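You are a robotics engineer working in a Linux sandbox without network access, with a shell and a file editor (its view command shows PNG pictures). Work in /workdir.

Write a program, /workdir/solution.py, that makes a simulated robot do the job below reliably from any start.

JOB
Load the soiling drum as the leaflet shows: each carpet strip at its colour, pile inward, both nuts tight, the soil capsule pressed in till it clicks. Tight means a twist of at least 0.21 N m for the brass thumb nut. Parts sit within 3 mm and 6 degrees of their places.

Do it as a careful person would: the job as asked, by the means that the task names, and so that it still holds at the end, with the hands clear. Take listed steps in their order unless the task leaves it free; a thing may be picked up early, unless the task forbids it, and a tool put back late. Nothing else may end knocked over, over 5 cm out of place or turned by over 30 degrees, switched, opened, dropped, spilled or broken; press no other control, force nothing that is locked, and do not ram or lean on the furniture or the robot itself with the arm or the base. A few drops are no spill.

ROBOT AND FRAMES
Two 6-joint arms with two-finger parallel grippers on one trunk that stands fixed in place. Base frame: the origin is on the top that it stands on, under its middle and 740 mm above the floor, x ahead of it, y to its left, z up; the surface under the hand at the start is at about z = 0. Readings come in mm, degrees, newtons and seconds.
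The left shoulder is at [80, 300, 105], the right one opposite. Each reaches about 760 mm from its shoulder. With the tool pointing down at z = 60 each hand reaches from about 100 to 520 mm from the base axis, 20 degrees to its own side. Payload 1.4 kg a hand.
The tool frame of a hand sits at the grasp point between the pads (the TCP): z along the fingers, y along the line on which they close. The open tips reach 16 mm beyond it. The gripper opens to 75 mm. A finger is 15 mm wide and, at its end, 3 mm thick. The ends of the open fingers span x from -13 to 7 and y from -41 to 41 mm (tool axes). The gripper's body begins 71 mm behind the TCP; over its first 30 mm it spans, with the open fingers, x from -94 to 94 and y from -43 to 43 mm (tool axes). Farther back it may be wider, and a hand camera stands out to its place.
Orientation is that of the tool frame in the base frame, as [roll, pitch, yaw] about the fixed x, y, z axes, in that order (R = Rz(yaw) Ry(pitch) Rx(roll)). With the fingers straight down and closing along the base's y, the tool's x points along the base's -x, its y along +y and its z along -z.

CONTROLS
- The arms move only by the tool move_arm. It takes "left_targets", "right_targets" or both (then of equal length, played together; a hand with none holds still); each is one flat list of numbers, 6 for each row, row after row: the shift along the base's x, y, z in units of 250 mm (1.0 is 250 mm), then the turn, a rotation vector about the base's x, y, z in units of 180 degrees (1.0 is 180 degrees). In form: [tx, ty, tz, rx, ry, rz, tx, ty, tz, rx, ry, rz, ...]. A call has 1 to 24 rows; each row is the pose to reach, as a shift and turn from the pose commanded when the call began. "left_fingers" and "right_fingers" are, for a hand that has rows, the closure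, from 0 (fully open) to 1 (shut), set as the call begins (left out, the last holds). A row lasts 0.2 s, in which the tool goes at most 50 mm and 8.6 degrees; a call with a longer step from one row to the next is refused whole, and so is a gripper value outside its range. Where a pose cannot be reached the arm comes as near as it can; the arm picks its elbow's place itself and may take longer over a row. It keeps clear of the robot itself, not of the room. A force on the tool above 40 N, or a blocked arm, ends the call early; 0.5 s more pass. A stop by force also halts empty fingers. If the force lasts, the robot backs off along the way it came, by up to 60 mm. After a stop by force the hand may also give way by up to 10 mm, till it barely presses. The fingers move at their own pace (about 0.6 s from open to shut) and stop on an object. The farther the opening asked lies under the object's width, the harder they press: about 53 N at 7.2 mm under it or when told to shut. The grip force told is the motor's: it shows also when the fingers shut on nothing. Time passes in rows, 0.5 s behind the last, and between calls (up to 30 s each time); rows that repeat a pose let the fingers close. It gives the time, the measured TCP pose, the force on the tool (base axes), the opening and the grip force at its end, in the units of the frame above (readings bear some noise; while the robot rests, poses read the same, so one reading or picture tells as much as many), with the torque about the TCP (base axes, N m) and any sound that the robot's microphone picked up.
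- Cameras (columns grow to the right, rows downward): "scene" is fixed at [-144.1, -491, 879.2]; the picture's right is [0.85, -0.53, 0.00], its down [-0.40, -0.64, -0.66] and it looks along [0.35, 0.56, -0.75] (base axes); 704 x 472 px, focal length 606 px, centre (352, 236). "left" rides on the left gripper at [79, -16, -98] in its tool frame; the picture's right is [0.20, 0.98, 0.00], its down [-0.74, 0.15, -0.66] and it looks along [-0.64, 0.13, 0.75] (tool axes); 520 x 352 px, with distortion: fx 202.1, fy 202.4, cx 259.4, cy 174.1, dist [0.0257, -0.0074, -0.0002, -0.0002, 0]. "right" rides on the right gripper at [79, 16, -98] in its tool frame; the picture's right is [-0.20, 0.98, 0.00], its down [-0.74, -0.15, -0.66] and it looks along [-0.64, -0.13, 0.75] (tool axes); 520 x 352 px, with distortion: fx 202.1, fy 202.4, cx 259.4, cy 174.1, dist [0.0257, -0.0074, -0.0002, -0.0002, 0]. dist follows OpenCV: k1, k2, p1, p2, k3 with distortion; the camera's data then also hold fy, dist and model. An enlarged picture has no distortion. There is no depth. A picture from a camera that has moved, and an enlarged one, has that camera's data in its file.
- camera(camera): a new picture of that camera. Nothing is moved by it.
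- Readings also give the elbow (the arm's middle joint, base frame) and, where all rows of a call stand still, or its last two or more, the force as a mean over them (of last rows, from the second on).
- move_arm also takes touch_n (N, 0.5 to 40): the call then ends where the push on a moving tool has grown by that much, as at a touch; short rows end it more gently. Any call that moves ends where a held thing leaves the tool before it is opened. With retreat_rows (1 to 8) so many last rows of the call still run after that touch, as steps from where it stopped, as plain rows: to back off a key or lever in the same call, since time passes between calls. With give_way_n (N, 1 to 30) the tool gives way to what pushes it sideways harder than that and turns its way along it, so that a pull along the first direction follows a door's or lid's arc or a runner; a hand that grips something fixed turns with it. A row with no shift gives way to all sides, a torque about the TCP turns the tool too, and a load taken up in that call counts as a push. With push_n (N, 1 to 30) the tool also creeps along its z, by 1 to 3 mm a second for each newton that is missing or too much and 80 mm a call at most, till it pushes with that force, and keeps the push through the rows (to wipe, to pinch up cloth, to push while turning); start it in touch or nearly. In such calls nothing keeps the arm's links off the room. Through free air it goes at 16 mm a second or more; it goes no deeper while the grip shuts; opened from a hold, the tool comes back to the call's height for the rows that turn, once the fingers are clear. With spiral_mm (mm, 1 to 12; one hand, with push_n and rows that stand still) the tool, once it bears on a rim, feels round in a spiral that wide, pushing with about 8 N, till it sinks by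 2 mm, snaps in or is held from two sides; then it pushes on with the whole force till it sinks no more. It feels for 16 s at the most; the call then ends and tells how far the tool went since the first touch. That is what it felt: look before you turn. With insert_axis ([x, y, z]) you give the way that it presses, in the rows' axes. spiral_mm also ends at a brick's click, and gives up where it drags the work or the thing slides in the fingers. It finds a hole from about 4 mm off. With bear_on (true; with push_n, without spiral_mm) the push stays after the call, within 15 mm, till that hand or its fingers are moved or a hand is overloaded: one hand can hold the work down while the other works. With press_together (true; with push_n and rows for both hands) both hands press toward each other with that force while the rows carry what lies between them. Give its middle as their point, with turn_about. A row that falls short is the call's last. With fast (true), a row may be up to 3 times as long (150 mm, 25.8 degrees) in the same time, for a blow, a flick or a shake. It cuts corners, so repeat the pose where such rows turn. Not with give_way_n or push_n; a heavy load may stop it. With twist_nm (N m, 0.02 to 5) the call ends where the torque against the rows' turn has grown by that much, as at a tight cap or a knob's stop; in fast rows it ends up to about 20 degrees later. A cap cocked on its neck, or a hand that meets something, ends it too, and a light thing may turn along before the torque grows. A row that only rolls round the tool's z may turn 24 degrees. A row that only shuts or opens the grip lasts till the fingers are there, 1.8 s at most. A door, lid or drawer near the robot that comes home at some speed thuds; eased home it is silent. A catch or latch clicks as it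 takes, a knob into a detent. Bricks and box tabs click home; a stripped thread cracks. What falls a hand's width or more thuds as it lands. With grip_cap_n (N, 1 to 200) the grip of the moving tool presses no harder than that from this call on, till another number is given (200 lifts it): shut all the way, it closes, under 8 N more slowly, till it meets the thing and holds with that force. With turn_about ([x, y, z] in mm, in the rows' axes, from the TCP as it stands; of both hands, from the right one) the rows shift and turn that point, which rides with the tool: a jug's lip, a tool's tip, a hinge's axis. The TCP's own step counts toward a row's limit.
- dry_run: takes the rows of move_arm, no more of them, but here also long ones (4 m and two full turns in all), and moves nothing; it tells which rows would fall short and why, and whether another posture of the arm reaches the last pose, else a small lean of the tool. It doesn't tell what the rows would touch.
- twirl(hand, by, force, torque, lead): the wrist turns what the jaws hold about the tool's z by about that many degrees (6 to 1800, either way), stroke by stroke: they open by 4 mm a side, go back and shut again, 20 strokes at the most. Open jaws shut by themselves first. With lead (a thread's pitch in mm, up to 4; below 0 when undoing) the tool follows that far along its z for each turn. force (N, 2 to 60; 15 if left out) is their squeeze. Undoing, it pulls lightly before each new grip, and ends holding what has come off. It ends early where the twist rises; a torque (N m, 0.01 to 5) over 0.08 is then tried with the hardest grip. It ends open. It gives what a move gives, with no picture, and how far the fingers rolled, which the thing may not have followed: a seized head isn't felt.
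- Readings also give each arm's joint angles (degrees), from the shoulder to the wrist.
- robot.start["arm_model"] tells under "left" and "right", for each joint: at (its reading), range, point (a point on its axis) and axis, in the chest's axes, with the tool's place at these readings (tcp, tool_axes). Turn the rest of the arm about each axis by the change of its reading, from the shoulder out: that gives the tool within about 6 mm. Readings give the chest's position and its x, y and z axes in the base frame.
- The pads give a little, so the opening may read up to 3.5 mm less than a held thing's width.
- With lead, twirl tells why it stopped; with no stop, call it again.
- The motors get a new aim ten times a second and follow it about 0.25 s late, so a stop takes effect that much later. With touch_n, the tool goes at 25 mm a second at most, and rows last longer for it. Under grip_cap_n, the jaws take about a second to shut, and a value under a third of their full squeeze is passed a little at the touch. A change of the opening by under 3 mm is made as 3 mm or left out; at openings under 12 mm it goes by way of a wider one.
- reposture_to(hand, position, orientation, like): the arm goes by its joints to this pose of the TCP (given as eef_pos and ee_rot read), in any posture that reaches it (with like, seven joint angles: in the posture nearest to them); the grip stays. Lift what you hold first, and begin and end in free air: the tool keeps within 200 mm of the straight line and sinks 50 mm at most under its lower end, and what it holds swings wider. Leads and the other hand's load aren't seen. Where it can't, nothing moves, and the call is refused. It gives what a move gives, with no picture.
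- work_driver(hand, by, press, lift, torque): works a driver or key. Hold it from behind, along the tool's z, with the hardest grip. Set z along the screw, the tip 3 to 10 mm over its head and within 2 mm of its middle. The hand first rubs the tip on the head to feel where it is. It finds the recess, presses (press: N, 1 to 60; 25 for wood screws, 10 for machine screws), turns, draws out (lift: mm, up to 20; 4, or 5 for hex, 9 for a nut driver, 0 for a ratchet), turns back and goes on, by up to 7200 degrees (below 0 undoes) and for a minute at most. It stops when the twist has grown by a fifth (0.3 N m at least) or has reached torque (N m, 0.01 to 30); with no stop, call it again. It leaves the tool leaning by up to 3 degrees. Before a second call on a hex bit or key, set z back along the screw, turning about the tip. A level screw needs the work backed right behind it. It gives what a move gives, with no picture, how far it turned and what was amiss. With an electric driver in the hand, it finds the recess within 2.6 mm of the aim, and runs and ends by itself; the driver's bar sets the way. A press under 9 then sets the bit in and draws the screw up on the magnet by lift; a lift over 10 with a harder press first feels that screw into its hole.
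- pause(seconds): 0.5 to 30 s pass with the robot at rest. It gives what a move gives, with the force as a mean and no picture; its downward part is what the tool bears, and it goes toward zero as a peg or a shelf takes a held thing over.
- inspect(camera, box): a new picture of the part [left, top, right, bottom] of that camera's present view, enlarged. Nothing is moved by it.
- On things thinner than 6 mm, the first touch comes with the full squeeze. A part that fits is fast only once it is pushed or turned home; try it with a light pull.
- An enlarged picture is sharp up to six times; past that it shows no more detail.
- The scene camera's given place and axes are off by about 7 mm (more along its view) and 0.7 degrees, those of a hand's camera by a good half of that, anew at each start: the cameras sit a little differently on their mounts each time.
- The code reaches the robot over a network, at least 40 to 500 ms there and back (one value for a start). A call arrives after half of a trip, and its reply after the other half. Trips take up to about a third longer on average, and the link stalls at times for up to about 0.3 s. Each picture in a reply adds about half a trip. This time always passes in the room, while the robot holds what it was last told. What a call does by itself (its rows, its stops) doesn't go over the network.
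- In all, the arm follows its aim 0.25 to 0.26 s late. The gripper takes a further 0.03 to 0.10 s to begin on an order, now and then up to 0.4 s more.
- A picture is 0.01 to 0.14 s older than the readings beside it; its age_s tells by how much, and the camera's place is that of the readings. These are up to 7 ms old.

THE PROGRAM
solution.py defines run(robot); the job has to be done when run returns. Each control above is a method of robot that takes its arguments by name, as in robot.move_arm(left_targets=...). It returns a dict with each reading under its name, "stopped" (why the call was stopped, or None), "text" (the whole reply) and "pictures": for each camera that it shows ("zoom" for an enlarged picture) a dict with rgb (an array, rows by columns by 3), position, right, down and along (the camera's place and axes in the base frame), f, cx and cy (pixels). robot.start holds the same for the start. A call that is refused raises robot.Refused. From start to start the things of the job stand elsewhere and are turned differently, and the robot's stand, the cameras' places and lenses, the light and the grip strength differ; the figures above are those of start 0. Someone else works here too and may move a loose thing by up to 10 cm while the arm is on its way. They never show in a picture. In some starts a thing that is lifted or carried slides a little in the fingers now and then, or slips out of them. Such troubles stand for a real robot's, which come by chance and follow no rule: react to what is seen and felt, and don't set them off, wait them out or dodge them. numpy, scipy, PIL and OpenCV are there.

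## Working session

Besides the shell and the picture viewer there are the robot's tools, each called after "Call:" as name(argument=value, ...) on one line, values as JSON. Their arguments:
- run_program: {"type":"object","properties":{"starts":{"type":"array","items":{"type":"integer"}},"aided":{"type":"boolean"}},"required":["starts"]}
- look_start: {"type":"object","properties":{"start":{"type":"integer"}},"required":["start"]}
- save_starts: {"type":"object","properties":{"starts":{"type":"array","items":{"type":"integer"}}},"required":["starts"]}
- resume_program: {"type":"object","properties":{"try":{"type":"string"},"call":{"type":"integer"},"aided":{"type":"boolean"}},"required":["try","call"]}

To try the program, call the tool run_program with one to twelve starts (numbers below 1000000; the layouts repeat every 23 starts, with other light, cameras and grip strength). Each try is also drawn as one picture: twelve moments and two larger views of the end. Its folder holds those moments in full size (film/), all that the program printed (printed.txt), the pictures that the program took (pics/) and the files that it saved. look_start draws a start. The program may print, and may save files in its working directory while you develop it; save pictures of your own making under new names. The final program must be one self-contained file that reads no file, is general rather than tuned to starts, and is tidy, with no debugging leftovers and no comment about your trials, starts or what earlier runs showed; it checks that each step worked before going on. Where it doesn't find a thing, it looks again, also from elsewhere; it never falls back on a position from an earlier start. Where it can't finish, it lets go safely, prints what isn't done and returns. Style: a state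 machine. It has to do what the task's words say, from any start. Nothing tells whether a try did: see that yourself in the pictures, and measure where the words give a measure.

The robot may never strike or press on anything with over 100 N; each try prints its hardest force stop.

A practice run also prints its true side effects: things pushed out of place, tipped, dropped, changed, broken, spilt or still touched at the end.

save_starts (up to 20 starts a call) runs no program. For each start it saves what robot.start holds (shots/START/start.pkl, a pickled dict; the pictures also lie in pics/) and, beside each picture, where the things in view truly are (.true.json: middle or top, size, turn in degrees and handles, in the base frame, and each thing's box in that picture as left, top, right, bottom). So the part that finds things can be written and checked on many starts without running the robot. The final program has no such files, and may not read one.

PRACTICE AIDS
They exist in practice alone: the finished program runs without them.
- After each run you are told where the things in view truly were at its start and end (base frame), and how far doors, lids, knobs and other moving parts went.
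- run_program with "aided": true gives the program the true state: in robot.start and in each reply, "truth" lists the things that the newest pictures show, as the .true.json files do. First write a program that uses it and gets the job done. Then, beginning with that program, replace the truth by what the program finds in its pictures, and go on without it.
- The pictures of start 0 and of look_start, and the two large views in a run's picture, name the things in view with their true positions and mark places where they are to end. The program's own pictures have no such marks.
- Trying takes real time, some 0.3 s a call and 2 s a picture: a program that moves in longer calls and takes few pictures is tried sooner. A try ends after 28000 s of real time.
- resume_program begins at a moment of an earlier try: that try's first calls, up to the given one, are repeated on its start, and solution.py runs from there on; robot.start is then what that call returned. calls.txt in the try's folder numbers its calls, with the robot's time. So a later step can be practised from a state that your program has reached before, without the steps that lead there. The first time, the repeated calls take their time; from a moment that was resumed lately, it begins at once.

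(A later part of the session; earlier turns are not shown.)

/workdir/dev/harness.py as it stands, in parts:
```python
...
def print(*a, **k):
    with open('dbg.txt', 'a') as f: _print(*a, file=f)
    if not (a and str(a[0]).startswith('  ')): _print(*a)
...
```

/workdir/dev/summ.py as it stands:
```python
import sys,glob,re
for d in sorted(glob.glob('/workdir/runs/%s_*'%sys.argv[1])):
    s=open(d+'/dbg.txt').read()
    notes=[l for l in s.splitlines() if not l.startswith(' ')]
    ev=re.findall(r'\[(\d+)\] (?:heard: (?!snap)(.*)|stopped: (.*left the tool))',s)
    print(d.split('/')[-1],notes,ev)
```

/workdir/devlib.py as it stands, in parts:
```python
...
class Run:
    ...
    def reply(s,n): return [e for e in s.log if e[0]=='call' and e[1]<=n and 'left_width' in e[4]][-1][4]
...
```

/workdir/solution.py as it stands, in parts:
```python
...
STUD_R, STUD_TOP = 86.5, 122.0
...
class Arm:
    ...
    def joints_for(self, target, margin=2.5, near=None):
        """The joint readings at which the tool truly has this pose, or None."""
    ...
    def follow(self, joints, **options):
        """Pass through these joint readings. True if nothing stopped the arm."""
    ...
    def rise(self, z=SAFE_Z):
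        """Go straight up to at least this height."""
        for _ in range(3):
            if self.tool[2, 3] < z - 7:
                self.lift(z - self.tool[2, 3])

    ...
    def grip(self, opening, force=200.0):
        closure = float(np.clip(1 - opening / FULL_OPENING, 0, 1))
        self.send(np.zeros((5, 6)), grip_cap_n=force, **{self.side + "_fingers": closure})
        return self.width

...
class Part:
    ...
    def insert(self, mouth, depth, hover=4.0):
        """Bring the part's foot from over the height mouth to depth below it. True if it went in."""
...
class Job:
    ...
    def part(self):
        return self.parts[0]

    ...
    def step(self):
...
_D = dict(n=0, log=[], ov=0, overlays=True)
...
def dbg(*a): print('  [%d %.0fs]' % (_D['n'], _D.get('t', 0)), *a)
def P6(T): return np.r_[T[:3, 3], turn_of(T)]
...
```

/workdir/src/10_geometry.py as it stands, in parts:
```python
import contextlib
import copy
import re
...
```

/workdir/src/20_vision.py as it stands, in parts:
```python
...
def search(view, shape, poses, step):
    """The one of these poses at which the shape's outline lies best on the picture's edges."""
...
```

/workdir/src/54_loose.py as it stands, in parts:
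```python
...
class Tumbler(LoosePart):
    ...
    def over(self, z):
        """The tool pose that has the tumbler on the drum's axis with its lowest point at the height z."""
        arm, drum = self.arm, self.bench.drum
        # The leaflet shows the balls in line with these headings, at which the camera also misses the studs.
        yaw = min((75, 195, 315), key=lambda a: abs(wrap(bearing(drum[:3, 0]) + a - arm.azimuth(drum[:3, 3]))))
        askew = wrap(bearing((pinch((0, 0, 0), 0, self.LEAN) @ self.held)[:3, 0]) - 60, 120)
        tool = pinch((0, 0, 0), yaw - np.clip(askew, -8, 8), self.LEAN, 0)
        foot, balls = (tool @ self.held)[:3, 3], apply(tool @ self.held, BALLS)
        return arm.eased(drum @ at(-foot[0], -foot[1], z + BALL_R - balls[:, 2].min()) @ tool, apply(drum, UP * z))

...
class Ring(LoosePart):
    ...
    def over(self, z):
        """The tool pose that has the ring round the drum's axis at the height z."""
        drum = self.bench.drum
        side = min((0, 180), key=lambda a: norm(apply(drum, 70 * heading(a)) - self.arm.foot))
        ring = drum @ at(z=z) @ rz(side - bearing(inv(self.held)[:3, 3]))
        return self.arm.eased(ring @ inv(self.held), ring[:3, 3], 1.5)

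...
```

Call:
run_program(starts=[146,147,148,149,150,151,152,153,154,155,161,163])

```text
start 146: the program ran to its end; ended at 997 s after 644 calls; force stops 0; side effects: none; picture: runs/037_start146/film.png
truly, at the start (base frame, mm): cream carpet strip middle [312.0, 285.0, 48.0], turned -90.0 degrees; red carpet strip middle [312.0, 375.0, 48.0], turned -90.0 degrees; cream carpet strip middle [358.0, 285.0, 48.0], turned -90.0 degrees; red carpet strip middle [358.0, 375.0, 48.0], turned -90.0 degrees; cream carpet strip middle [404.0, 285.0, 48.0], turned -90.0 degrees; red carpet strip middle [404.0, 375.0, 48.0], turned -90.0 degrees; studded tumbler middle [129.0, -173.0, 19.0], turned -121.0 degrees; orange seal ring middle [281.0, 562.0, 8.0], turned -90.0 degrees; clear drum lid middle [371.0, -161.0, 17.0], turned -93.0 degrees; brass thumb nut middle [203.0, -82.0, 10.0], turned -66.0 degrees; brass thumb nut middle [114.0, -51.0, 10.0], turned -65.0 degrees; soil capsule middle [240.0, 440.0, 34.0], turned -90.0 degrees; notebook middle [575.0, -370.0, 7.0], turned -86.0 degrees; soiling drum middle [295.0, 110.0, 61.0], turned -90.0 degrees; leaflet middle [588.0, 110.0, 133.0], turned -90.0 degrees
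truly, at the end (base frame, mm): cream carpet strip middle [269.0, 66.0, 49.0], turned 150.0 degrees; red carpet strip middle [244.0, 110.0, 49.0], turned 90.0 degrees; cream carpet strip middle [270.0, 155.0, 49.0], turned 30.0 degrees; red carpet strip middle [320.0, 66.0, 49.0], turned -150.0 degrees; cream carpet strip middle [346.0, 110.0, 49.0], turned -90.0 degrees; red carpet strip middle [320.0, 155.0, 49.0], turned -30.0 degrees; studded tumbler middle [294.0, 111.0, 25.0], turned -91.0 degrees; orange seal ring middle [295.0, 110.0, 86.0], turned -175.0 degrees; clear drum lid middle [295.0, 109.0, 111.0], turned -90.0 degrees; brass thumb nut middle [295.0, 23.0, 112.0], turned -36.0 degrees; brass thumb nut middle [295.0, 197.0, 112.0], turned -75.0 degrees; soil capsule middle [296.0, 109.0, 118.0], turned -166.0 degrees; soiling drum middle [295.0, 110.0, 61.0], turned -90.0 degrees; notebook middle [575.0, -370.0, 7.0], turned -86.0 degrees; leaflet middle [588.0, 110.0, 133.0], turned -90.0 degrees
real 1625 s cpu 41 s calls 644 robot 997 s

start 147: the program ran to its end; ended at 956 s after 631 calls; force stops 0; side effects: none; picture: runs/037_start147/film.png
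truly, at the start (base frame, mm): cream carpet strip middle [312.0, 285.0, 48.0], turned -90.0 degrees; red carpet strip middle [312.0, 375.0, 48.0], turned -90.0 degrees; cream carpet strip middle [358.0, 285.0, 48.0], turned -90.0 degrees; red carpet strip middle [358.0, 375.0, 48.0], turned -90.0 degrees; cream carpet strip middle [404.0, 285.0, 48.0], turned -90.0 degrees; red carpet strip middle [404.0, 375.0, 48.0], turned -90.0 degrees; studded tumbler middle [84.0, -112.0, 19.0], turned -71.0 degrees; orange seal ring middle [386.0, 530.0, 8.0], turned -91.0 degrees; clear drum lid middle [369.0, -138.0, 17.0], turned -93.0 degrees; brass thumb nut middle [140.0, 25.0, 10.0], turned -106.0 degrees; brass thumb nut middle [121.0, -41.0, 10.0], turned -110.0 degrees; soil capsule middle [240.0, 440.0, 34.0], turned -90.0 degrees; notebook middle [575.0, -370.0, 7.0], turned -86.0 degrees; soiling drum middle [295.0, 110.0, 61.0], turned -90.0 degrees; leaflet middle [588.0, 110.0, 133.0], turned -90.0 degrees
truly, at the end (base frame, mm): cream carpet strip middle [270.0, 65.0, 49.0], turned 150.0 degrees; red carpet strip middle [244.0, 110.0, 49.0], turned 90.0 degrees; cream carpet strip middle [270.0, 155.0, 49.0], turned 30.0 degrees; red carpet strip middle [320.0, 66.0, 49.0], turned -150.0 degrees; cream carpet strip middle [347.0, 110.0, 49.0], turned -90.0 degrees; red carpet strip middle [321.0, 154.0, 49.0], turned -30.0 degrees; studded tumbler middle [295.0, 109.0, 25.0], turned 30.0 degrees; orange seal ring middle [295.0, 109.0, 86.0], turned -163.0 degrees; clear drum lid middle [295.0, 109.0, 111.0], turned -90.0 degrees; brass thumb nut middle [295.0, 23.0, 112.0], turned -63.0 degrees; brass thumb nut middle [295.0, 197.0, 112.0], turned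 -131.0 degrees; soil capsule middle [295.0, 109.0, 118.0], turned -172.0 degrees; soiling drum middle [295.0, 110.0, 61.0], turned -90.0 degrees; notebook middle [575.0, -370.0, 7.0], turned -86.0 degrees; leaflet middle [588.0, 110.0, 133.0], turned -90.0 degrees
real 1620 s cpu 47 s calls 631 robot 956 s

start 148: the program ran to its end; ended at 1034 s after 683 calls; force stops 0; side effects: none; picture: runs/037_start148/film.png
truly, at the start (base frame, mm): cream carpet strip middle [312.0, 285.0, 48.0], turned -90.0 degrees; red carpet strip middle [312.0, 375.0, 48.0], turned -90.0 degrees; cream carpet strip middle [358.0, 285.0, 48.0], turned -90.0 degrees; red carpet strip middle [358.0, 375.0, 48.0], turned -90.0 degrees; cream carpet strip middle [404.0, 285.0, 48.0], turned -90.0 degrees; red carpet strip middle [404.0, 375.0, 48.0], turned -90.0 degrees; studded tumbler middle [115.0, -108.0, 19.0], turned -79.0 degrees; orange seal ring middle [376.0, 513.0, 8.0], turned -94.0 degrees; clear drum lid middle [365.0, -140.0, 17.0], turned -90.0 degrees; brass thumb nut middle [192.0, -60.0, 10.0], turned -55.0 degrees; brass thumb nut middle [206.0, -115.0, 10.0], turned -90.0 degrees; soil capsule middle [240.0, 440.0, 34.0], turned -90.0 degrees; notebook middle [575.0, -370.0, 7.0], turned -86.0 degrees; soiling drum middle [295.0, 110.0, 61.0], turned -90.0 degrees; leaflet middle [585.0, 107.0, 133.0], turned -89.0 degrees
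truly, at the end (base frame, mm): cream carpet strip middle [270.0, 65.0, 49.0], turned 150.0 degrees; red carpet strip middle [244.0, 110.0, 49.0], turned 90.0 degrees; cream carpet strip middle [269.0, 154.0, 49.0], turned 30.0 degrees; red carpet strip middle [321.0, 66.0, 49.0], turned -150.0 degrees; cream carpet strip middle [346.0, 110.0, 49.0], turned -90.0 degrees; red carpet strip middle [321.0, 154.0, 49.0], turned -30.0 degrees; studded tumbler middle [295.0, 109.0, 25.0], turned 29.0 degrees; orange seal ring middle [295.0, 110.0, 86.0], turned -134.0 degrees; clear drum lid middle [296.0, 109.0, 111.0], turned -90.0 degrees; brass thumb nut middle [295.0, 23.0, 112.0], turned -19.0 degrees; brass thumb nut middle [295.0, 197.0, 112.0], turned -121.0 degrees; soil capsule middle [296.0, 109.0, 118.0], turned -171.0 degrees; soiling drum middle [295.0, 110.0, 61.0], turned -90.0 degrees; notebook middle [575.0, -370.0, 7.0], turned -86.0 degrees; leaflet middle [585.0, 107.0, 133.0], turned -89.0 degrees
lid, pick: it is no longer where it was
real 1748 s cpu 40 s calls 683 robot 1034 s

start 149: the program ran to its end; ended at 1100 s after 656 calls; force stops 0; side effects: none; picture: runs/037_start149/film.png
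truly, at the start (base frame, mm): cream carpet strip middle [312.0, 285.0, 48.0], turned -90.0 degrees; red carpet strip middle [312.0, 375.0, 48.0], turned -90.0 degrees; cream carpet strip middle [358.0, 285.0, 48.0], turned -90.0 degrees; red carpet strip middle [358.0, 375.0, 48.0], turned -90.0 degrees; cream carpet strip middle [404.0, 285.0, 48.0], turned -90.0 degrees; red carpet strip middle [404.0, 375.0, 48.0], turned -90.0 degrees; studded tumbler middle [213.0, -250.0, 19.0], turned -82.0 degrees; orange seal ring middle [301.0, 572.0, 8.0], turned -69.0 degrees; clear drum lid middle [365.0, -140.0, 17.0], turned -90.0 degrees; brass thumb nut middle [168.0, -65.0, 10.0], turned -77.0 degrees; brass thumb nut middle [109.0, -127.0, 10.0], turned -85.0 degrees; soil capsule middle [240.0, 440.0, 34.0], turned -90.0 degrees; leaflet middle [566.0, 196.0, 133.0], turned -89.0 degrees; notebook middle [575.0, -370.0, 7.0], turned -86.0 degrees; soiling drum middle [295.0, 110.0, 61.0], turned -90.0 degrees
truly, at the end (base frame, mm): cream carpet strip middle [270.0, 65.0, 49.0], turned 150.0 degrees; red carpet strip middle [244.0, 111.0, 49.0], turned 90.0 degrees; cream carpet strip middle [269.0, 154.0, 49.0], turned 30.0 degrees; red carpet strip middle [320.0, 65.0, 49.0], turned -150.0 degrees; cream carpet strip middle [346.0, 110.0, 49.0], turned -90.0 degrees; red carpet strip middle [320.0, 155.0, 49.0], turned -30.0 degrees; studded tumbler middle [294.0, 112.0, 25.0], turned -92.0 degrees; orange seal ring middle [294.0, 110.0, 86.0], turned -158.0 degrees; clear drum lid middle [294.0, 109.0, 111.0], turned -90.0 degrees; brass thumb nut middle [295.0, 23.0, 112.0], turned -44.0 degrees; brass thumb nut middle [295.0, 197.0, 112.0], turned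 -124.0 degrees; soil capsule middle [294.0, 109.0, 118.0], turned -166.0 degrees; soiling drum middle [295.0, 110.0, 61.0], turned -90.0 degrees; notebook middle [575.0, -370.0, 7.0], turned -86.0 degrees; leaflet middle [566.0, 196.0, 133.0], turned -89.0 degrees
seal ring, pick: it is no longer where it was
real 1854 s cpu 44 s calls 656 robot 1100 s

start 150: the program ran to its end; ended at 1209 s after 635 calls; force stops 0; side effects: none; picture: runs/037_start150/film.png
truly, at the start (base frame, mm): cream carpet strip middle [312.0, 285.0, 48.0], turned -90.0 degrees; red carpet strip middle [312.0, 375.0, 48.0], turned -90.0 degrees; cream carpet strip middle [358.0, 285.0, 48.0], turned -90.0 degrees; red carpet strip middle [358.0, 375.0, 48.0], turned -90.0 degrees; cream carpet strip middle [404.0, 285.0, 48.0], turned -90.0 degrees; red carpet strip middle [404.0, 375.0, 48.0], turned -90.0 degrees; orange seal ring middle [420.0, 546.0, 8.0], turned -67.0 degrees; clear drum lid middle [371.0, -156.0, 17.0], turned -89.0 degrees; brass thumb nut middle [179.0, -65.0, 10.0], turned -74.0 degrees; brass thumb nut middle [87.0, -115.0, 10.0], turned -57.0 degrees; soil capsule middle [240.0, 440.0, 34.0], turned -90.0 degrees; notebook middle [575.0, -370.0, 7.0], turned -86.0 degrees; soiling drum middle [295.0, 110.0, 61.0], turned -90.0 degrees; leaflet middle [588.0, 110.0, 133.0], turned -90.0 degrees
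truly, at the end (base frame, mm): cream carpet strip middle [269.0, 66.0, 49.0], turned 150.0 degrees; red carpet strip middle [244.0, 111.0, 49.0], turned 90.0 degrees; cream carpet strip middle [270.0, 154.0, 49.0], turned 30.0 degrees; red carpet strip middle [320.0, 66.0, 49.0], turned -150.0 degrees; cream carpet strip middle [346.0, 110.0, 49.0], turned -90.0 degrees; red carpet strip middle [321.0, 154.0, 49.0], turned -30.0 degrees; studded tumbler middle [294.0, 110.0, 25.0], turned -92.0 degrees; orange seal ring middle [295.0, 111.0, 86.0], turned -137.0 degrees; clear drum lid middle [295.0, 109.0, 111.0], turned -90.0 degrees; brass thumb nut middle [295.0, 23.0, 112.0], turned -38.0 degrees; brass thumb nut middle [295.0, 197.0, 112.0], turned -71.0 degrees; soil capsule middle [295.0, 109.0, 118.0], turned -165.0 degrees; soiling drum middle [295.0, 110.0, 61.0], turned -90.0 degrees; notebook middle [575.0, -370.0, 7.0], turned -86.0 degrees
real 1851 s cpu 40 s calls 635 robot 1208 s

start 151: the program ran to its end; ended at 1135 s after 618 calls; force stops 0; side effects: none; picture: runs/037_start151/film.png
truly, at the start (base frame, mm): cream carpet strip middle [312.0, 285.0, 48.0], turned -90.0 degrees; red carpet strip middle [312.0, 375.0, 48.0], turned -90.0 degrees; cream carpet strip middle [358.0, 285.0, 48.0], turned -90.0 degrees; red carpet strip middle [358.0, 375.0, 48.0], turned -90.0 degrees; cream carpet strip middle [404.0, 285.0, 48.0], turned -90.0 degrees; red carpet strip middle [404.0, 375.0, 48.0], turned -90.0 degrees; studded tumbler middle [128.0, -149.0, 19.0], turned -94.0 degrees; orange seal ring middle [293.0, 562.0, 8.0], turned -88.0 degrees; clear drum lid middle [365.0, -140.0, 17.0], turned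 -90.0 degrees; brass thumb nut middle [146.0, 29.0, 10.0], turned -86.0 degrees; brass thumb nut middle [208.0, -58.0, 10.0], turned -92.0 degrees; leaflet middle [552.0, 200.0, 133.0], turned -83.0 degrees; notebook middle [575.0, -370.0, 7.0], turned -86.0 degrees; soiling drum middle [295.0, 110.0, 61.0], turned -90.0 degrees
truly, at the end (base frame, mm): cream carpet strip middle [269.0, 66.0, 49.0], turned 150.0 degrees; red carpet strip middle [244.0, 110.0, 49.0], turned 90.0 degrees; cream carpet strip middle [269.0, 155.0, 49.0], turned 30.0 degrees; red carpet strip middle [320.0, 66.0, 49.0], turned -150.0 degrees; cream carpet strip middle [346.0, 110.0, 49.0], turned -90.0 degrees; red carpet strip middle [321.0, 154.0, 49.0], turned -30.0 degrees; studded tumbler middle [294.0, 110.0, 25.0], turned -95.0 degrees; orange seal ring middle [294.0, 109.0, 86.0], turned -170.0 degrees; clear drum lid middle [294.0, 110.0, 111.0], turned -90.0 degrees; brass thumb nut middle [295.0, 197.0, 112.0], turned -118.0 degrees; brass thumb nut middle [295.0, 23.0, 112.0], turned -60.0 degrees; soil capsule middle [294.0, 110.0, 118.0], turned -165.0 degrees; soiling drum middle [295.0, 110.0, 61.0], turned -90.0 degrees; notebook middle [575.0, -370.0, 7.0], turned -86.0 degrees; leaflet middle [552.0, 200.0, 133.0], turned -83.0 degrees
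real 1768 s cpu 41 s calls 618 robot 1135 s

start 152: the program ran to its end; ended at 998 s after 639 calls; force stops 0; side effects: none; picture: runs/037_start152/film.png
truly, at the start (base frame, mm): cream carpet strip middle [312.0, 285.0, 48.0], turned -90.0 degrees; red carpet strip middle [312.0, 375.0, 48.0], turned -90.0 degrees; cream carpet strip middle [358.0, 285.0, 48.0], turned -90.0 degrees; red carpet strip middle [358.0, 375.0, 48.0], turned -90.0 degrees; cream carpet strip middle [404.0, 285.0, 48.0], turned -90.0 degrees; red carpet strip middle [404.0, 375.0, 48.0], turned -90.0 degrees; studded tumbler middle [163.0, -220.0, 19.0], turned -116.0 degrees; orange seal ring middle [362.0, 510.0, 8.0], turned -94.0 degrees; clear drum lid middle [376.0, -156.0, 17.0], turned -90.0 degrees; brass thumb nut middle [89.0, 2.0, 10.0], turned -67.0 degrees; brass thumb nut middle [228.0, -72.0, 10.0], turned -125.0 degrees; soil capsule middle [240.0, 440.0, 34.0], turned -90.0 degrees; leaflet middle [592.0, 180.0, 133.0], turned -90.0 degrees; notebook middle [575.0, -370.0, 7.0], turned -86.0 degrees; soiling drum middle [295.0, 110.0, 61.0], turned -90.0 degrees
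truly, at the end (base frame, mm): cream carpet strip middle [269.0, 66.0, 49.0], turned 150.0 degrees; red carpet strip middle [244.0, 111.0, 49.0], turned 90.0 degrees; cream carpet strip middle [269.0, 155.0, 49.0], turned 30.0 degrees; red carpet strip middle [320.0, 66.0, 49.0], turned -150.0 degrees; cream carpet strip middle [346.0, 110.0, 49.0], turned -90.0 degrees; red carpet strip middle [321.0, 154.0, 49.0], turned -30.0 degrees; studded tumbler middle [295.0, 110.0, 25.0], turned -92.0 degrees; orange seal ring middle [296.0, 109.0, 86.0], turned 132.0 degrees; clear drum lid middle [294.0, 109.0, 111.0], turned -90.0 degrees; brass thumb nut middle [295.0, 197.0, 112.0], turned 13.0 degrees; brass thumb nut middle [295.0, 23.0, 112.0], turned -103.0 degrees; soil capsule middle [294.0, 109.0, 118.0], turned -166.0 degrees; soiling drum middle [295.0, 110.0, 61.0], turned -90.0 degrees; notebook middle [575.0, -370.0, 7.0], turned -86.0 degrees; leaflet middle [592.0, 180.0, 133.0], turned -90.0 degrees
real 1715 s cpu 47 s calls 639 robot 998 s

start 153: the program ran to its end; ended at 1051 s after 687 calls; force stops 0; side effects: none; picture: runs/037_start153/film.png
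truly, at the start (base frame, mm): cream carpet strip middle [312.0, 285.0, 48.0], turned -90.0 degrees; red carpet strip middle [312.0, 375.0, 48.0], turned -90.0 degrees; cream carpet strip middle [358.0, 285.0, 48.0], turned -90.0 degrees; red carpet strip middle [358.0, 375.0, 48.0], turned -90.0 degrees; cream carpet strip middle [404.0, 285.0, 48.0], turned -90.0 degrees; red carpet strip middle [404.0, 375.0, 48.0], turned -90.0 degrees; studded tumbler middle [138.0, -210.0, 19.0], turned -88.0 degrees; orange seal ring middle [393.0, 552.0, 8.0], turned -96.0 degrees; clear drum lid middle [375.0, -149.0, 17.0], turned -92.0 degrees; brass thumb nut middle [129.0, -18.0, 10.0], turned -54.0 degrees; brass thumb nut middle [232.0, -174.0, 10.0], turned -112.0 degrees; soil capsule middle [240.0, 440.0, 34.0], turned -90.0 degrees; notebook middle [575.0, -370.0, 7.0], turned -86.0 degrees; soiling drum middle [295.0, 110.0, 61.0], turned -90.0 degrees; leaflet middle [591.0, 135.0, 133.0], turned -90.0 degrees
truly, at the end (base frame, mm): cream carpet strip middle [269.0, 66.0, 49.0], turned 150.0 degrees; red carpet strip middle [244.0, 110.0, 49.0], turned 90.0 degrees; cream carpet strip middle [270.0, 155.0, 49.0], turned 30.0 degrees; red carpet strip middle [320.0, 65.0, 49.0], turned -150.0 degrees; cream carpet strip middle [346.0, 111.0, 49.0], turned -90.0 degrees; red carpet strip middle [320.0, 155.0, 49.0], turned -30.0 degrees; studded tumbler middle [294.0, 111.0, 25.0], turned -92.0 degrees; orange seal ring middle [295.0, 110.0, 86.0], turned 180.0 degrees; clear drum lid middle [295.0, 110.0, 111.0], turned -90.0 degrees; brass thumb nut middle [295.0, 197.0, 112.0], turned -77.0 degrees; brass thumb nut middle [295.0, 23.0, 112.0], turned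 -78.0 degrees; soil capsule middle [295.0, 110.0, 118.0], turned -170.0 degrees; soiling drum middle [295.0, 110.0, 61.0], turned -90.0 degrees; notebook middle [575.0, -370.0, 7.0], turned -86.0 degrees; leaflet middle [591.0, 135.0, 133.0], turned -90.0 degrees
seal ring, pick: it is no longer where it was
real 1784 s cpu 42 s calls 687 robot 1051 s

start 154: the program ran to its end; ended at 943 s after 615 calls; force stops 0; side effects: none; picture: runs/037_start154/film.png
truly, at the start (base frame, mm): cream carpet strip middle [312.0, 285.0, 48.0], turned -90.0 degrees; red carpet strip middle [312.0, 375.0, 48.0], turned -90.0 degrees; cream carpet strip middle [358.0, 285.0, 48.0], turned -90.0 degrees; red carpet strip middle [358.0, 375.0, 48.0], turned -90.0 degrees; cream carpet strip middle [404.0, 285.0, 48.0], turned -90.0 degrees; red carpet strip middle [404.0, 375.0, 48.0], turned -90.0 degrees; studded tumbler middle [126.0, -91.0, 19.0], turned -128.0 degrees; orange seal ring middle [484.0, 533.0, 8.0], turned -109.0 degrees; clear drum lid middle [371.0, -138.0, 17.0], turned -88.0 degrees; brass thumb nut middle [213.0, -24.0, 10.0], turned -116.0 degrees; brass thumb nut middle [224.0, -130.0, 10.0], turned -95.0 degrees; soil capsule middle [240.0, 440.0, 34.0], turned -90.0 degrees; notebook middle [575.0, -370.0, 7.0], turned -86.0 degrees; soiling drum middle [295.0, 110.0, 61.0], turned -90.0 degrees; leaflet middle [588.0, 117.0, 133.0], turned -89.0 degrees
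truly, at the end (base frame, mm): cream carpet strip middle [269.0, 66.0, 49.0], turned 150.0 degrees; red carpet strip middle [244.0, 111.0, 49.0], turned 90.0 degrees; cream carpet strip middle [269.0, 154.0, 49.0], turned 30.0 degrees; red carpet strip middle [320.0, 66.0, 49.0], turned -150.0 degrees; cream carpet strip middle [346.0, 110.0, 49.0], turned -90.0 degrees; red carpet strip middle [321.0, 154.0, 49.0], turned -30.0 degrees; studded tumbler middle [295.0, 111.0, 25.0], turned -92.0 degrees; orange seal ring middle [296.0, 109.0, 86.0], turned -173.0 degrees; clear drum lid middle [295.0, 109.0, 111.0], turned -90.0 degrees; brass thumb nut middle [295.0, 197.0, 112.0], turned -153.0 degrees; brass thumb nut middle [295.0, 23.0, 112.0], turned -60.0 degrees; soil capsule middle [295.0, 109.0, 118.0], turned -171.0 degrees; soiling drum middle [295.0, 110.0, 61.0], turned -90.0 degrees; notebook middle [575.0, -370.0, 7.0], turned -86.0 degrees; leaflet middle [588.0, 117.0, 133.0], turned -89.0 degrees
real 1535 s cpu 43 s calls 615 robot 943 s

start 155: the program ran to its end; ended at 935 s after 614 calls; force stops 0; side effects: none; picture: runs/037_start155/film.png
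truly, at the start (base frame, mm): cream carpet strip middle [312.0, 285.0, 48.0], turned -90.0 degrees; red carpet strip middle [312.0, 375.0, 48.0], turned -90.0 degrees; cream carpet strip middle [358.0, 285.0, 48.0], turned -90.0 degrees; red carpet strip middle [358.0, 375.0, 48.0], turned -90.0 degrees; cream carpet strip middle [404.0, 285.0, 48.0], turned -90.0 degrees; red carpet strip middle [404.0, 375.0, 48.0], turned -90.0 degrees; studded tumbler middle [186.0, -214.0, 19.0], turned -90.0 degrees; orange seal ring middle [473.0, 529.0, 8.0], turned -73.0 degrees; clear drum lid middle [365.0, -140.0, 17.0], turned -90.0 degrees; brass thumb nut middle [185.0, -68.0, 10.0], turned -109.0 degrees; brass thumb nut middle [87.0, -45.0, 10.0], turned -72.0 degrees; soil capsule middle [240.0, 440.0, 34.0], turned -90.0 degrees; notebook middle [575.0, -370.0, 7.0], turned -86.0 degrees; soiling drum middle [295.0, 110.0, 61.0], turned -90.0 degrees; leaflet middle [582.0, 146.0, 133.0], turned -90.0 degrees
truly, at the end (base frame, mm): cream carpet strip middle [269.0, 66.0, 49.0], turned 150.0 degrees; red carpet strip middle [244.0, 110.0, 49.0], turned 90.0 degrees; cream carpet strip middle [269.0, 154.0, 49.0], turned 30.0 degrees; red carpet strip middle [320.0, 65.0, 49.0], turned -150.0 degrees; cream carpet strip middle [346.0, 110.0, 49.0], turned -90.0 degrees; red carpet strip middle [320.0, 155.0, 49.0], turned -30.0 degrees; studded tumbler middle [294.0, 109.0, 25.0], turned 29.0 degrees; orange seal ring middle [295.0, 110.0, 86.0], turned -137.0 degrees; clear drum lid middle [296.0, 109.0, 111.0], turned -90.0 degrees; brass thumb nut middle [295.0, 23.0, 112.0], turned -79.0 degrees; brass thumb nut middle [295.0, 197.0, 112.0], turned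 -169.0 degrees; soil capsule middle [296.0, 109.0, 118.0], turned -167.0 degrees; soiling drum middle [295.0, 110.0, 61.0], turned -90.0 degrees; notebook middle [575.0, -370.0, 7.0], turned -86.0 degrees; leaflet middle [582.0, 146.0, 133.0], turned -90.0 degrees
real 1544 s cpu 38 s calls 614 robot 935 s

start 161: the program ran to its end; ended at 926 s after 608 calls; force stops 0; side effects: none; picture: runs/037_start161/film.png
truly, at the start (base frame, mm): cream carpet strip middle [312.0, 285.0, 48.0], turned -90.0 degrees; red carpet strip middle [312.0, 375.0, 48.0], turned -90.0 degrees; cream carpet strip middle [358.0, 285.0, 48.0], turned -90.0 degrees; red carpet strip middle [358.0, 375.0, 48.0], turned -90.0 degrees; cream carpet strip middle [404.0, 285.0, 48.0], turned -90.0 degrees; red carpet strip middle [404.0, 375.0, 48.0], turned -90.0 degrees; studded tumbler middle [182.0, -219.0, 19.0], turned -75.0 degrees; orange seal ring middle [385.0, 550.0, 8.0], turned -78.0 degrees; clear drum lid middle [365.0, -140.0, 17.0], turned -90.0 degrees; brass thumb nut middle [187.0, -66.0, 10.0], turned -84.0 degrees; brass thumb nut middle [127.0, -92.0, 10.0], turned -62.0 degrees; soil capsule middle [240.0, 440.0, 34.0], turned -90.0 degrees; leaflet middle [557.0, 214.0, 133.0], turned -91.0 degrees; notebook middle [575.0, -370.0, 7.0], turned -86.0 degrees; soiling drum middle [295.0, 110.0, 61.0], turned -90.0 degrees
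truly, at the end (base frame, mm): cream carpet strip middle [269.0, 66.0, 49.0], turned 150.0 degrees; red carpet strip middle [244.0, 110.0, 49.0], turned 90.0 degrees; cream carpet strip middle [269.0, 154.0, 49.0], turned 30.0 degrees; red carpet strip middle [321.0, 66.0, 49.0], turned -150.0 degrees; cream carpet strip middle [346.0, 110.0, 49.0], turned -90.0 degrees; red carpet strip middle [320.0, 154.0, 49.0], turned -30.0 degrees; studded tumbler middle [294.0, 110.0, 25.0], turned -90.0 degrees; orange seal ring middle [295.0, 111.0, 86.0], turned -150.0 degrees; clear drum lid middle [295.0, 109.0, 111.0], turned -90.0 degrees; brass thumb nut middle [295.0, 23.0, 112.0], turned -56.0 degrees; brass thumb nut middle [295.0, 197.0, 112.0], turned -73.0 degrees; soil capsule middle [295.0, 109.0, 118.0], turned -168.0 degrees; soiling drum middle [295.0, 110.0, 61.0], turned -90.0 degrees; leaflet middle [557.0, 214.0, 133.0], turned -91.0 degrees; notebook middle [575.0, -370.0, 7.0], turned -86.0 degrees
real 1602 s cpu 39 s calls 608 robot 926 s

start 163: the program ran to its end; ended at 996 s after 643 calls; force stops 0; side effects: none; picture: runs/037_start163/film.png
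truly, at the start (base frame, mm): cream carpet strip middle [312.0, 285.0, 48.0], turned -90.0 degrees; red carpet strip middle [312.0, 375.0, 48.0], turned -90.0 degrees; cream carpet strip middle [358.0, 285.0, 48.0], turned -90.0 degrees; red carpet strip middle [358.0, 375.0, 48.0], turned -90.0 degrees; cream carpet strip middle [404.0, 285.0, 48.0], turned -90.0 degrees; red carpet strip middle [404.0, 375.0, 48.0], turned -90.0 degrees; studded tumbler middle [121.0, -130.0, 19.0], turned -123.0 degrees; orange seal ring middle [265.0, 565.0, 8.0], turned -104.0 degrees; clear drum lid middle [367.0, -151.0, 17.0], turned -89.0 degrees; brass thumb nut middle [157.0, 48.0, 10.0], turned -60.0 degrees; brass thumb nut middle [207.0, -136.0, 10.0], turned -109.0 degrees; soil capsule middle [240.0, 440.0, 34.0], turned -90.0 degrees; notebook middle [575.0, -370.0, 7.0], turned -86.0 degrees; soiling drum middle [295.0, 110.0, 61.0], turned -90.0 degrees; leaflet middle [585.0, 111.0, 133.0], turned -90.0 degrees
truly, at the end (base frame, mm): cream carpet strip middle [269.0, 66.0, 49.0], turned 150.0 degrees; red carpet strip middle [244.0, 110.0, 49.0], turned 90.0 degrees; cream carpet strip middle [269.0, 155.0, 49.0], turned 30.0 degrees; red carpet strip middle [320.0, 65.0, 49.0], turned -150.0 degrees; cream carpet strip middle [346.0, 110.0, 49.0], turned -90.0 degrees; red carpet strip middle [320.0, 155.0, 49.0], turned -30.0 degrees; studded tumbler middle [295.0, 111.0, 25.0], turned -95.0 degrees; orange seal ring middle [294.0, 110.0, 86.0], turned 169.0 degrees; clear drum lid middle [295.0, 110.0, 111.0], turned -90.0 degrees; brass thumb nut middle [295.0, 23.0, 112.0], turned -2.0 degrees; brass thumb nut middle [295.0, 197.0, 112.0], turned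 -133.0 degrees; soil capsule middle [295.0, 109.0, 118.0], turned -168.0 degrees; soiling drum middle [295.0, 110.0, 61.0], turned -90.0 degrees; notebook middle [575.0, -370.0, 7.0], turned -86.0 degrees; leaflet middle [585.0, 111.0, 133.0], turned -90.0 degrees
real 1659 s cpu 46 s calls 643 robot 996 s
```

```bash
cd /workdir; python3 dev/summ.py 037 | cut -c1-250; for d in runs/037_*; do echo "## $d"; grep -v "stopped\|every row\|would fall\|stops so far" $d/dbg.txt | sed -n '/== place tumbler/,/== find seal/p' | grep -v "==\|held\|lag" | tail -n +2 | cut -c1-110; done
```

```text
037_start146 ['real 1625 s cpu 41 s calls 644 robot 997 s'] []
037_start147 ['real 1620 s cpu 47 s calls 631 robot 956 s'] []
037_start148 ['lid, pick: it is no longer where it was', 'real 1748 s cpu 40 s calls 683 robot 1034 s'] []
037_start149 ['seal ring, pick: it is no longer where it was', 'real 1854 s cpu 44 s calls 656 robot 1100 s'] []
037_start150 ['real 1851 s cpu 40 s calls 635 robot 1208 s'] []
037_start151 ['real 1768 s cpu 41 s calls 618 robot 1135 s'] []
037_start152 ['real 1715 s cpu 47 s calls 639 robot 998 s'] []
037_start153 ['seal ring, pick: it is no longer where it was', 'real 1784 s cpu 42 s calls 687 robot 1051 s'] []
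037_start154 ['real 1535 s cpu 43 s calls 615 robot 943 s'] []
037_start155 ['real 1544 s cpu 38 s calls 614 robot 935 s'] []
037_start161 ['real 1602 s cpu 39 s calls 608 robot 926 s'] []
037_start163 ['real 1659 s cpu 46 s calls 643 robot 996 s'] []
## runs/037_start146
  [264 397s] drum left [ 0.31  0.21  0.23  0.04 -0.1   0.16] 137 0.57
  [267 400s] believed [-1.   1.4 -2.1] [-0.71  0.29  9.9   0.53  1.41 14.97]
  [268 400s] drum left [-0.15  0.74 -0.1   0.2   0.08  0.13] 118 0.51
  [273 406s] drum left [-0.59 -0.1  -0.2  -0.15  0.02 -0.24] 148 0.92
  [274 406s] check [ 0.22 -0.43 -1.4  -0.25  0.46 14.31] 50 0.91
## runs/037_start147
  [224 328s] drum left [-0.15  0.96 -0.    0.14  0.04  0.09] 124 0.58
  [225 329s] believed [-0.4  1.2 -0.4] [ -0.35  -0.42  10.27  -3.71   2.51 134.72]
  [226 329s] drum left [-0.47 -0.01  0.02 -0.03  0.06  0.03] 99 0.5
  [231 336s] drum left [ 0.06 -1.18 -0.44 -0.2  -0.   -0.2 ] 138 0.86
  [232 336s] check [ 0.75 -0.06 -1.47 -0.12  0.16 15.69] 55 1.0
## runs/037_start148
  [231 349s] drum left [-0.92  0.61  0.05  0.04 -0.11  0.07] 140 0.62
  [234 353s] believed [-0.1  0.4 -0.7] [ -0.54   0.1    8.41   0.17  -0.03 134.79]
  [235 353s] drum left [-0.32 -0.07  0.22  0.1   0.05  0.04] 115 0.53
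  [240 359s] drum left [ 0.55 -0.96 -0.62 -0.24  0.19 -0.18] 144 0.89
  [241 359s] check [ 0.57 -0.25 -1.24 -0.32  0.31 14.89] 51 0.91
## runs/037_start149
  [230 381s] drum right [-1.76  0.26  0.79  0.02  0.01 -0.03] 131 0.57
  [233 385s] believed [-1.1 -1.7 -1.5] [ 0.34 -0.49 10.02 -0.97  0.15 15.09]
  [234 385s] drum right [-0.32 -0.31 -0.32 -0.07  0.14  0.05] 94 0.43
  [240 399s] drum left [-0.32 -0.17  0.09 -0.08  0.06 -0.03] 157 0.99
  [241 399s] check [ 0.37  0.76 -1.44  0.06  0.25 13.41] 54 0.98
## runs/037_start150
  [237 444s] drum right [ 0.54  0.98  0.09 -0.05  0.11 -0.01] 120 0.52
  [240 449s] believed [-1.   0.1 -1.6] [ 0.28 -1.53  9.99 -0.68  0.21 15.07]
  [241 449s] drum right [-0.18 -0.21 -0.07 -0.16 -0.    0.07] 96 0.41
  [244 453s] believed [-1.  -1.1 -2.5] [ 0.7   0.18 10.12 -0.52  0.19 15.1 ]
  [245 453s] drum right [-0.48  0.24 -0.32 -0.07  0.01  0.11] 98 0.42
  [248 458s] believed [ 0.1 -0.8 -2.8] [-0.52 -0.69 10.82 -0.56  0.43 14.9 ]
  [249 458s] drum right [-0.27 -0.34  0.14 -0.02  0.08  0.  ] 98 0.43
  [255 473s] drum left [-0.   -0.07  0.04  0.01 -0.02  0.02] 153 0.96
  [256 473s] check [ 0.09 -0.86 -1.21 -0.02  0.3  13.22] 55 1.0
## runs/037_start151
  [231 413s] drum left [0.18 0.41 0.21 0.05 0.01 0.14] 148 0.66
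  [234 418s] believed [-2.3  1.2  2.3] [-0.51 -0.12 12.36  3.97  3.81 14.95]
  [235 418s] drum left [ 0.03  0.09 -0.37  0.11  0.09  0.03] 121 0.56
  [240 426s] drum left [-0.39 -0.07  0.33 -0.04 -0.05 -0.09] 145 0.91
  [241 426s] check [ 0.64 -1.13 -1.57 -0.02  0.34  9.87] 55 0.98
## runs/037_start152
  [233 362s] drum left [ 0.28 -0.18 -0.1   0.14  0.05  0.08] 139 0.61
  [236 366s] believed [-1.1  1.4  2.6] [ 0.68 -0.83 12.44 -0.17  1.49 15.1 ]
  [237 366s] drum left [ 0.22  0.08  0.11  0.01  0.03 -0.01] 121 0.54
  [242 372s] drum left [-0.62  0.74  0.01 -0.1   0.   -0.16] 143 0.89
  [243 372s] check [ 1.41 -1.24 -1.61 -0.16  0.23 13.11] 55 1.0
## runs/037_start153
  [265 400s] drum left [-0.39  0.09  0.14  0.04 -0.    0.04] 156 0.68
  [268 403s] believed [-0.5  0.8 -3.2] [  -1.6    -0.45    9.22   -1.32    0.54 -105.24]
  [269 403s] drum left [ 0.06  0.24  0.13  0.01 -0.01  0.03] 133 0.57
  [272 407s] believed [-0.5  0.2 -1.1] [  -1.02    0.59    9.75   -1.29    0.89 -105.08]
  [273 407s] drum left [ 0.63  0.82 -0.06  0.18 -0.07  0.16] 140 0.6
  [276 410s] believed [-1.  -0.8 -2. ] [  -1.03   -0.23    9.92   -1.33    0.56 -104.92]
  [277 410s] drum left [ 0.27  0.14  0.08 -0.06 -0.05 -0.05] 135 0.58
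  [279 412s] believed [-1.5  0.9 -1.9] [  -0.13    0.85   10.     -0.71    0.47 -104.98]
  [280 412s] drum left [ 0.12  0.4  -0.06  0.08 -0.01  0.09] 131 0.56
  [285 419s] drum left [-1.96 -1.78 -0.17 -0.18  0.22 -0.3 ] 148 0.91
  [286 419s] check [ 0.52  0.15 -1.25  0.    0.22 12.84] 55 1.0
## runs/037_start154
  [223 331s] drum left [-0.15  0.55  0.21  0.18 -0.18  0.19] 151 0.66
  [226 334s] believed [-1.2 -0.2  0.3] [ 0.27 -0.16 10.13  0.48  0.35 14.96]
  [227 334s] drum left [-0.35 -0.07 -0.09  0.06  0.09  0.03] 112 0.51
  [232 341s] drum left [-0.67 -0.58  0.2  -0.23  0.17 -0.14] 141 0.88
  [233 341s] check [ 1.42 -0.8  -1.16 -0.26  0.28 13.99] 48 0.87
## runs/037_start155
  [224 332s] drum right [-0.37 -1.52 -0.46 -0.07  0.17 -0.11] 103 0.5
  [227 336s] believed [-0.6 -0.1 -0.5] [ -0.64   0.33  10.61   0.06  -0.01 135.06]
  [228 336s] drum right [-0.11 -1.04 -0.19 -0.22  0.06  0.01] 88 0.42
  [231 339s] believed [ 0.2  0.7 -1.4] [  0.08  -0.11   9.75   0.09   0.18 135.13]
  [232 339s] drum right [-0.93  0.71  0.34  0.09 -0.04  0.14] 97 0.45
  [235 342s] believed [ 0.4  0.7 -2.8] [  0.56  -0.5    8.6    0.11   0.03 134.99]
  [236 342s] drum right [-0.26  0.5   0.31  0.12  0.01 -0.01] 95 0.44
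  [239 345s] believed [-0.5  0.1 -3.2] [  0.33   0.32  11.16  -0.11  -0.33 134.89]
  [240 345s] drum right [ 0.29 -0.2  -0.43 -0.11 -0.04 -0.01] 94 0.44
  [246 358s] drum left [-0.06  0.3   0.33  0.05 -0.05  0.05] 157 0.99
  [247 358s] check [ 0.12  0.06 -1.53  0.11  0.22 13.41] 52 0.95
## runs/037_start161
  [230 341s] drum right [-0.62 -3.68  0.06 -0.15 -0.06 -0.3 ] 109 0.5
  [233 344s] believed [ 0.5 -0.1 -1.5] [ 1.27  0.4  10.65  3.54 -1.88 14.9 ]
  [234 344s] drum right [-1.52 -0.04 -0.65  0.03  0.06  0.26] 99 0.43
  [237 347s] believed [ 2.4  4.7 -0.5] [ 0.13  0.12  9.17  3.78 -1.36 14.97]
  [238 347s] drum right [-0.37 -0.01  0.77 -0.04  0.06  0.03] 102 0.43
  [244 360s] drum left [-0.19  0.11  0.27 -0.01 -0.03  0.03] 155 0.97
  [245 360s] check [ 0.27 -0.54 -1.4   0.01  0.26 14.49] 55 1.0
## runs/037_start163
  [235 352s] drum left [ 0.19  0.04  0.22  0.23 -0.11  0.22] 140 0.61
  [238 355s] believed [ 0.1 -0.1 -1.7] [-0.57 -1.22 13.74  0.16  1.16 14.7 ]
  [239 355s] drum left [ 0.23  0.32 -0.2  -0.04 -0.07  0.14] 122 0.54
  [241 357s] believed [-2.1  1.8 -1.8] [-0.5   0.2  14.37  0.62  0.98 15.06]
  [242 357s] drum left [-0.15  0.15  0.06  0.13  0.   -0.11] 120 0.52
  [247 363s] drum left [-1.22 -0.31  0.11 -0.36  0.39 -0.25] 145 0.91
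  [248 363s] check [ 1.39 -0.05 -1.23 -0.3   0.5  11.25] 46 0.85
```

View /workdir/runs/037_start163/film.png

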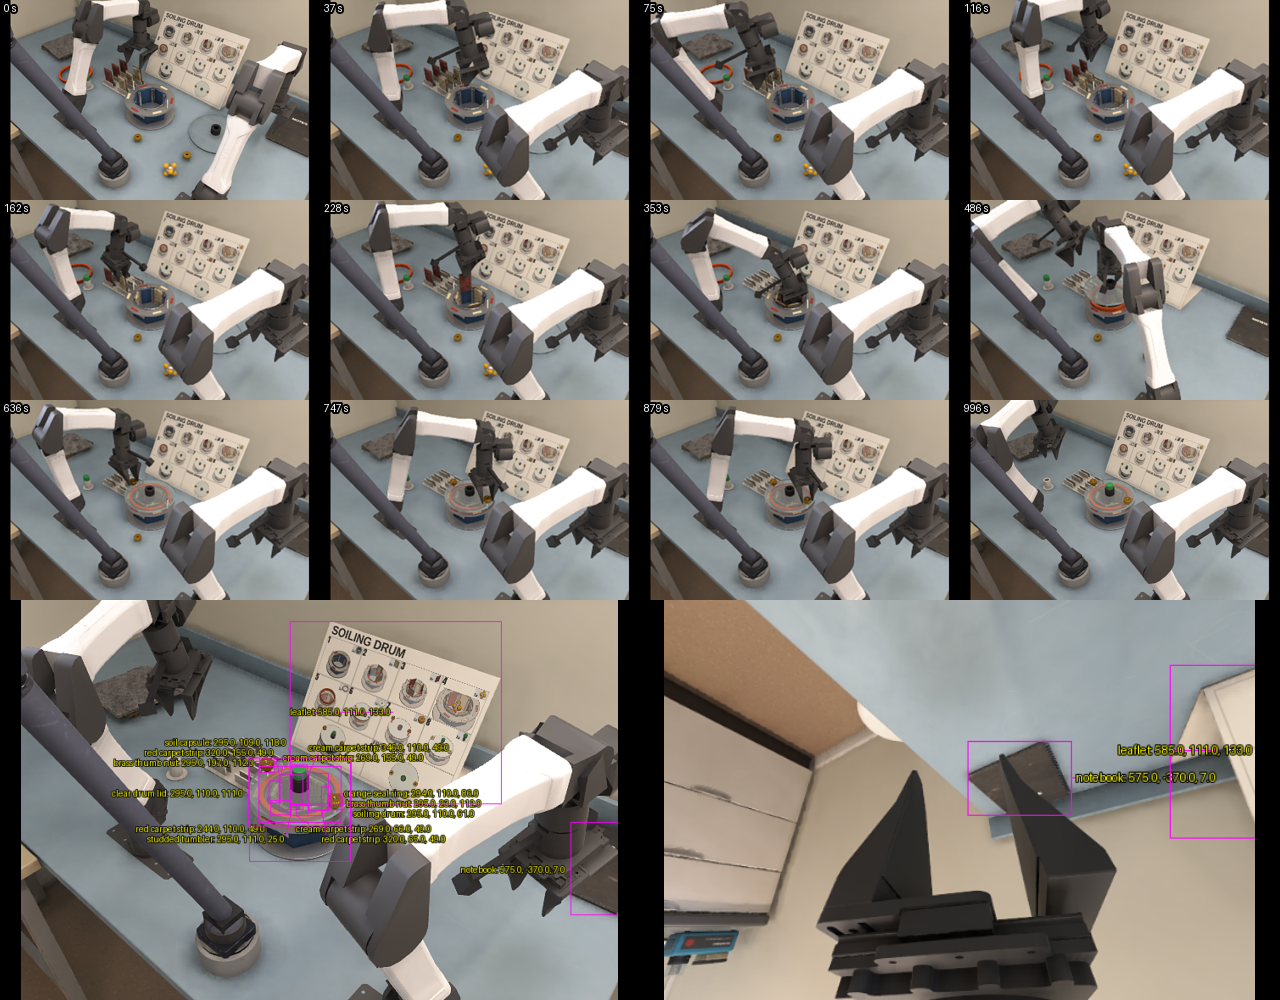

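```bash
cd /workdir && for d in runs/037_*; do echo "## ${d:14} snaps $(grep -c 'heard: snap' $d/dbg.txt) $(grep 'tighten' $d/dbg.txt | python3 -c "
import sys,re
for l in sys.stdin:
    m=re.search(r'nut (\d) (-?[\d.]+) \[.*, (-?[\d.]+)\] (.*)',l); print('%s:%d/%s%s'%(m[1],float(m[2]),m[3],'T' if 'torque' in m[4] or 'stopped' in m[4] else ''),end=' ')
")"; done; grep -h "held up\|stirred" runs/037_*/dbg.txt | wc -l; grep -c "held up" runs/037_*/dbg.txt | tr '\n' ' '; grep -h "tighten" runs/037_start163/dbg.txt | head -3; grep "stopped.*torque" runs/037_start163/dbg.txt | head -3
```

```text
## 146 snaps 1 1:19/0.02T 1:2/-0.03T 2:28/0.01T 2:1/-0.04T 1:3/-0.11T 
## 147 snaps 1 1:18/0.1T 1:14/-0.09T 2:53/-0.03T 2:8/-0.05T 1:13/-0.03T 
## 148 snaps 1 1:22/0.02T 1:2/-0.04T 2:32/0.03T 2:9/-0.07T 1:2/-0.08T 
## 149 snaps 1 1:15/0.08T 1:6/-0.15T 2:34/-0.02T 2:0/0.03T 1:7/-0.1T 
## 150 snaps 1 1:9/0.0T 1:1/-0.01T 2:29/-0.06T 2:1/-0.07T 1:0/-0.03T 
## 151 snaps 1 1:15/-0.04T 1:1/-0.04T 2:25/0.01T 2:7/-0.01T 1:1/-0.1T 
## 152 snaps 1 1:15/0.11T 1:6/0.15T 2:22/-0.02T 2:7/-0.09T 1:6/-0.08T 
## 153 snaps 1 1:15/-0.11T 1:3/-0.08T 2:22/-0.04T 2:1/-0.05T 1:3/-0.06T 
## 154 snaps 1 1:30/-0.02T 1:5/0.01T 2:22/-0.02T 2:6/-0.08T 1:0/0.11T 
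## 155 snaps 1 1:7/-0.02T 1:7/-0.05T 2:27/0.05T 2:1/-0.02T 1:6/-0.07T 
## 161 snaps 1 1:19/-0.01T 1:1/-0.05T 2:42/-0.04T 2:6/0.09T 1:1/-0.11T 
## 163 snaps 1 1:15/-0.01T 1:15/-0.08T 2:34/-0.03T 2:5/-0.03T 1:16/-0.09T 
10
runs/037_start146/dbg.txt:0 runs/037_start147/dbg.txt:0 runs/037_start148/dbg.txt:0 runs/037_start149/dbg.txt:0 runs/037_start150/dbg.txt:1 runs/037_start151/dbg.txt:0 runs/037_start152/dbg.txt:0 runs/037_start153/dbg.txt:1 runs/037_start154/dbg.txt:1 runs/037_start155/dbg.txt:0 runs/037_start161/dbg.txt:1 runs/037_start163/dbg.txt:1   [442 685s] tighten thumb nut 1 15.399666640097252 [0.01, -0.16, -0.01] stopped in row 7 (left hand): the torque grew by t
  [447 692s] tighten thumb nut 1 15.598410195200529 [-0.09, -0.2, -0.08] stopped in row 8 (left hand): the torque grew by t
  [556 887s] tighten thumb nut 2 34.37826590527544 [-0.21, -0.01, -0.03] stopped in row 14 (left hand): the torque grew by 
   [437] stopped: stopped in row 2 (left hand): the torque grew by the amount asked; the commanded pose is now the measured one
   [437] stopped in row 2 (left hand): the torque grew by the amount asked; the commanded pose is now the measured one
   [442] stopped: stopped in row 7 (left hand): the torque grew by the amount asked; the commanded pose is now the measured one
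```

```bash
cd /workdir && python3 - <<'E'
import sys,re,glob; sys.path.insert(0,'dev'); from edit import *
sub('10_geometry.py','import contextlib\n','''"""Loads the soiling drum in the leaflet's order: strips, tumbler, seal ring, lid, nuts, capsule.

The hand cameras find each thing by fitting its outline to the picture. The drum serves as the mark
that corrects the arms' readings. The class Job at the end is the state machine.
"""
import contextlib
''')
sub('54_loose.py','''        # The leaflet shows the balls in line with these headings, at which the camera also misses the studs.
        yaw = min((75, 195, 315),''','''        # At these headings the balls lie as in the leaflet, and the camera misses the studs.
        yaw = min((76.5, 196.5, 316.5),''')
E
cat > dev/drop.py <<'E'
def main(job):
    import random
    rnd=random.Random(int(abs(job.bench.reply['left_eef_pos'][2]*100+job.bench.reply['right_eef_pos'][2]*1000)))
    todo={'tumbler','seal ring','lid','thumb nut 2'}
    while job.state!='end':
        if job.state=='place' and job.part.name in todo:
            p=job.part; arm=p.arm; todo.remove(p.name)
            arm.rise(p.carry_z)
            goal=p.over(STUD_TOP+25); q=arm.joints_for(goal,0.0)
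            share=rnd.uniform(0,0.5)
            arm.follow(list(np.linspace(arm.q,arm.q+(q-arm.q)*share,12)[1:]))
            print('DROP',p.name,round(share,2),P6(p.carried)[:3])
            arm.grip(min(75,arm.width+25)); arm.grip(0)
            dbg([ (t['name'],t.get('middle')) for t in _D.get('truth',[]) if p.name[-3:] in t['name'] or 'nut' in t['name']])
            job.state='recover'
        job.step()
E
python3 build.py final; python3 dev/lint.py solution.py; cp solution.py final_038.py; head -30 solution.py
```

```text
unused local spots 1292 {'view'}
2046 lines
"""Loads the soiling drum in the leaflet's order: strips, tumbler, seal ring, lid, nuts, capsule.

The hand cameras find each thing by fitting its outline to the picture. The drum serves as the mark
that corrects the arms' readings. The class Job at the end is the state machine.
"""
import contextlib
import copy
import re

import cv2
import numpy as np
from scipy.optimize import least_squares
from scipy.spatial.transform import Rotation

# Lengths are in mm, angles in degrees, poses are 4 x 4 matrices.
# The world frame is the base frame, pinned to the drum once that has been found.

inv = np.linalg.inv
norm = np.linalg.norm
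UP = np.array([0.0, 0.0, 1.0])


class Trouble(Exception):
    """A step did not work as planned."""


# ---------------------------------------------------------------- geometry

def pose(shift=(0, 0, 0), turn=(0, 0, 0)):
    """The pose with this origin and this rotation vector."""
```

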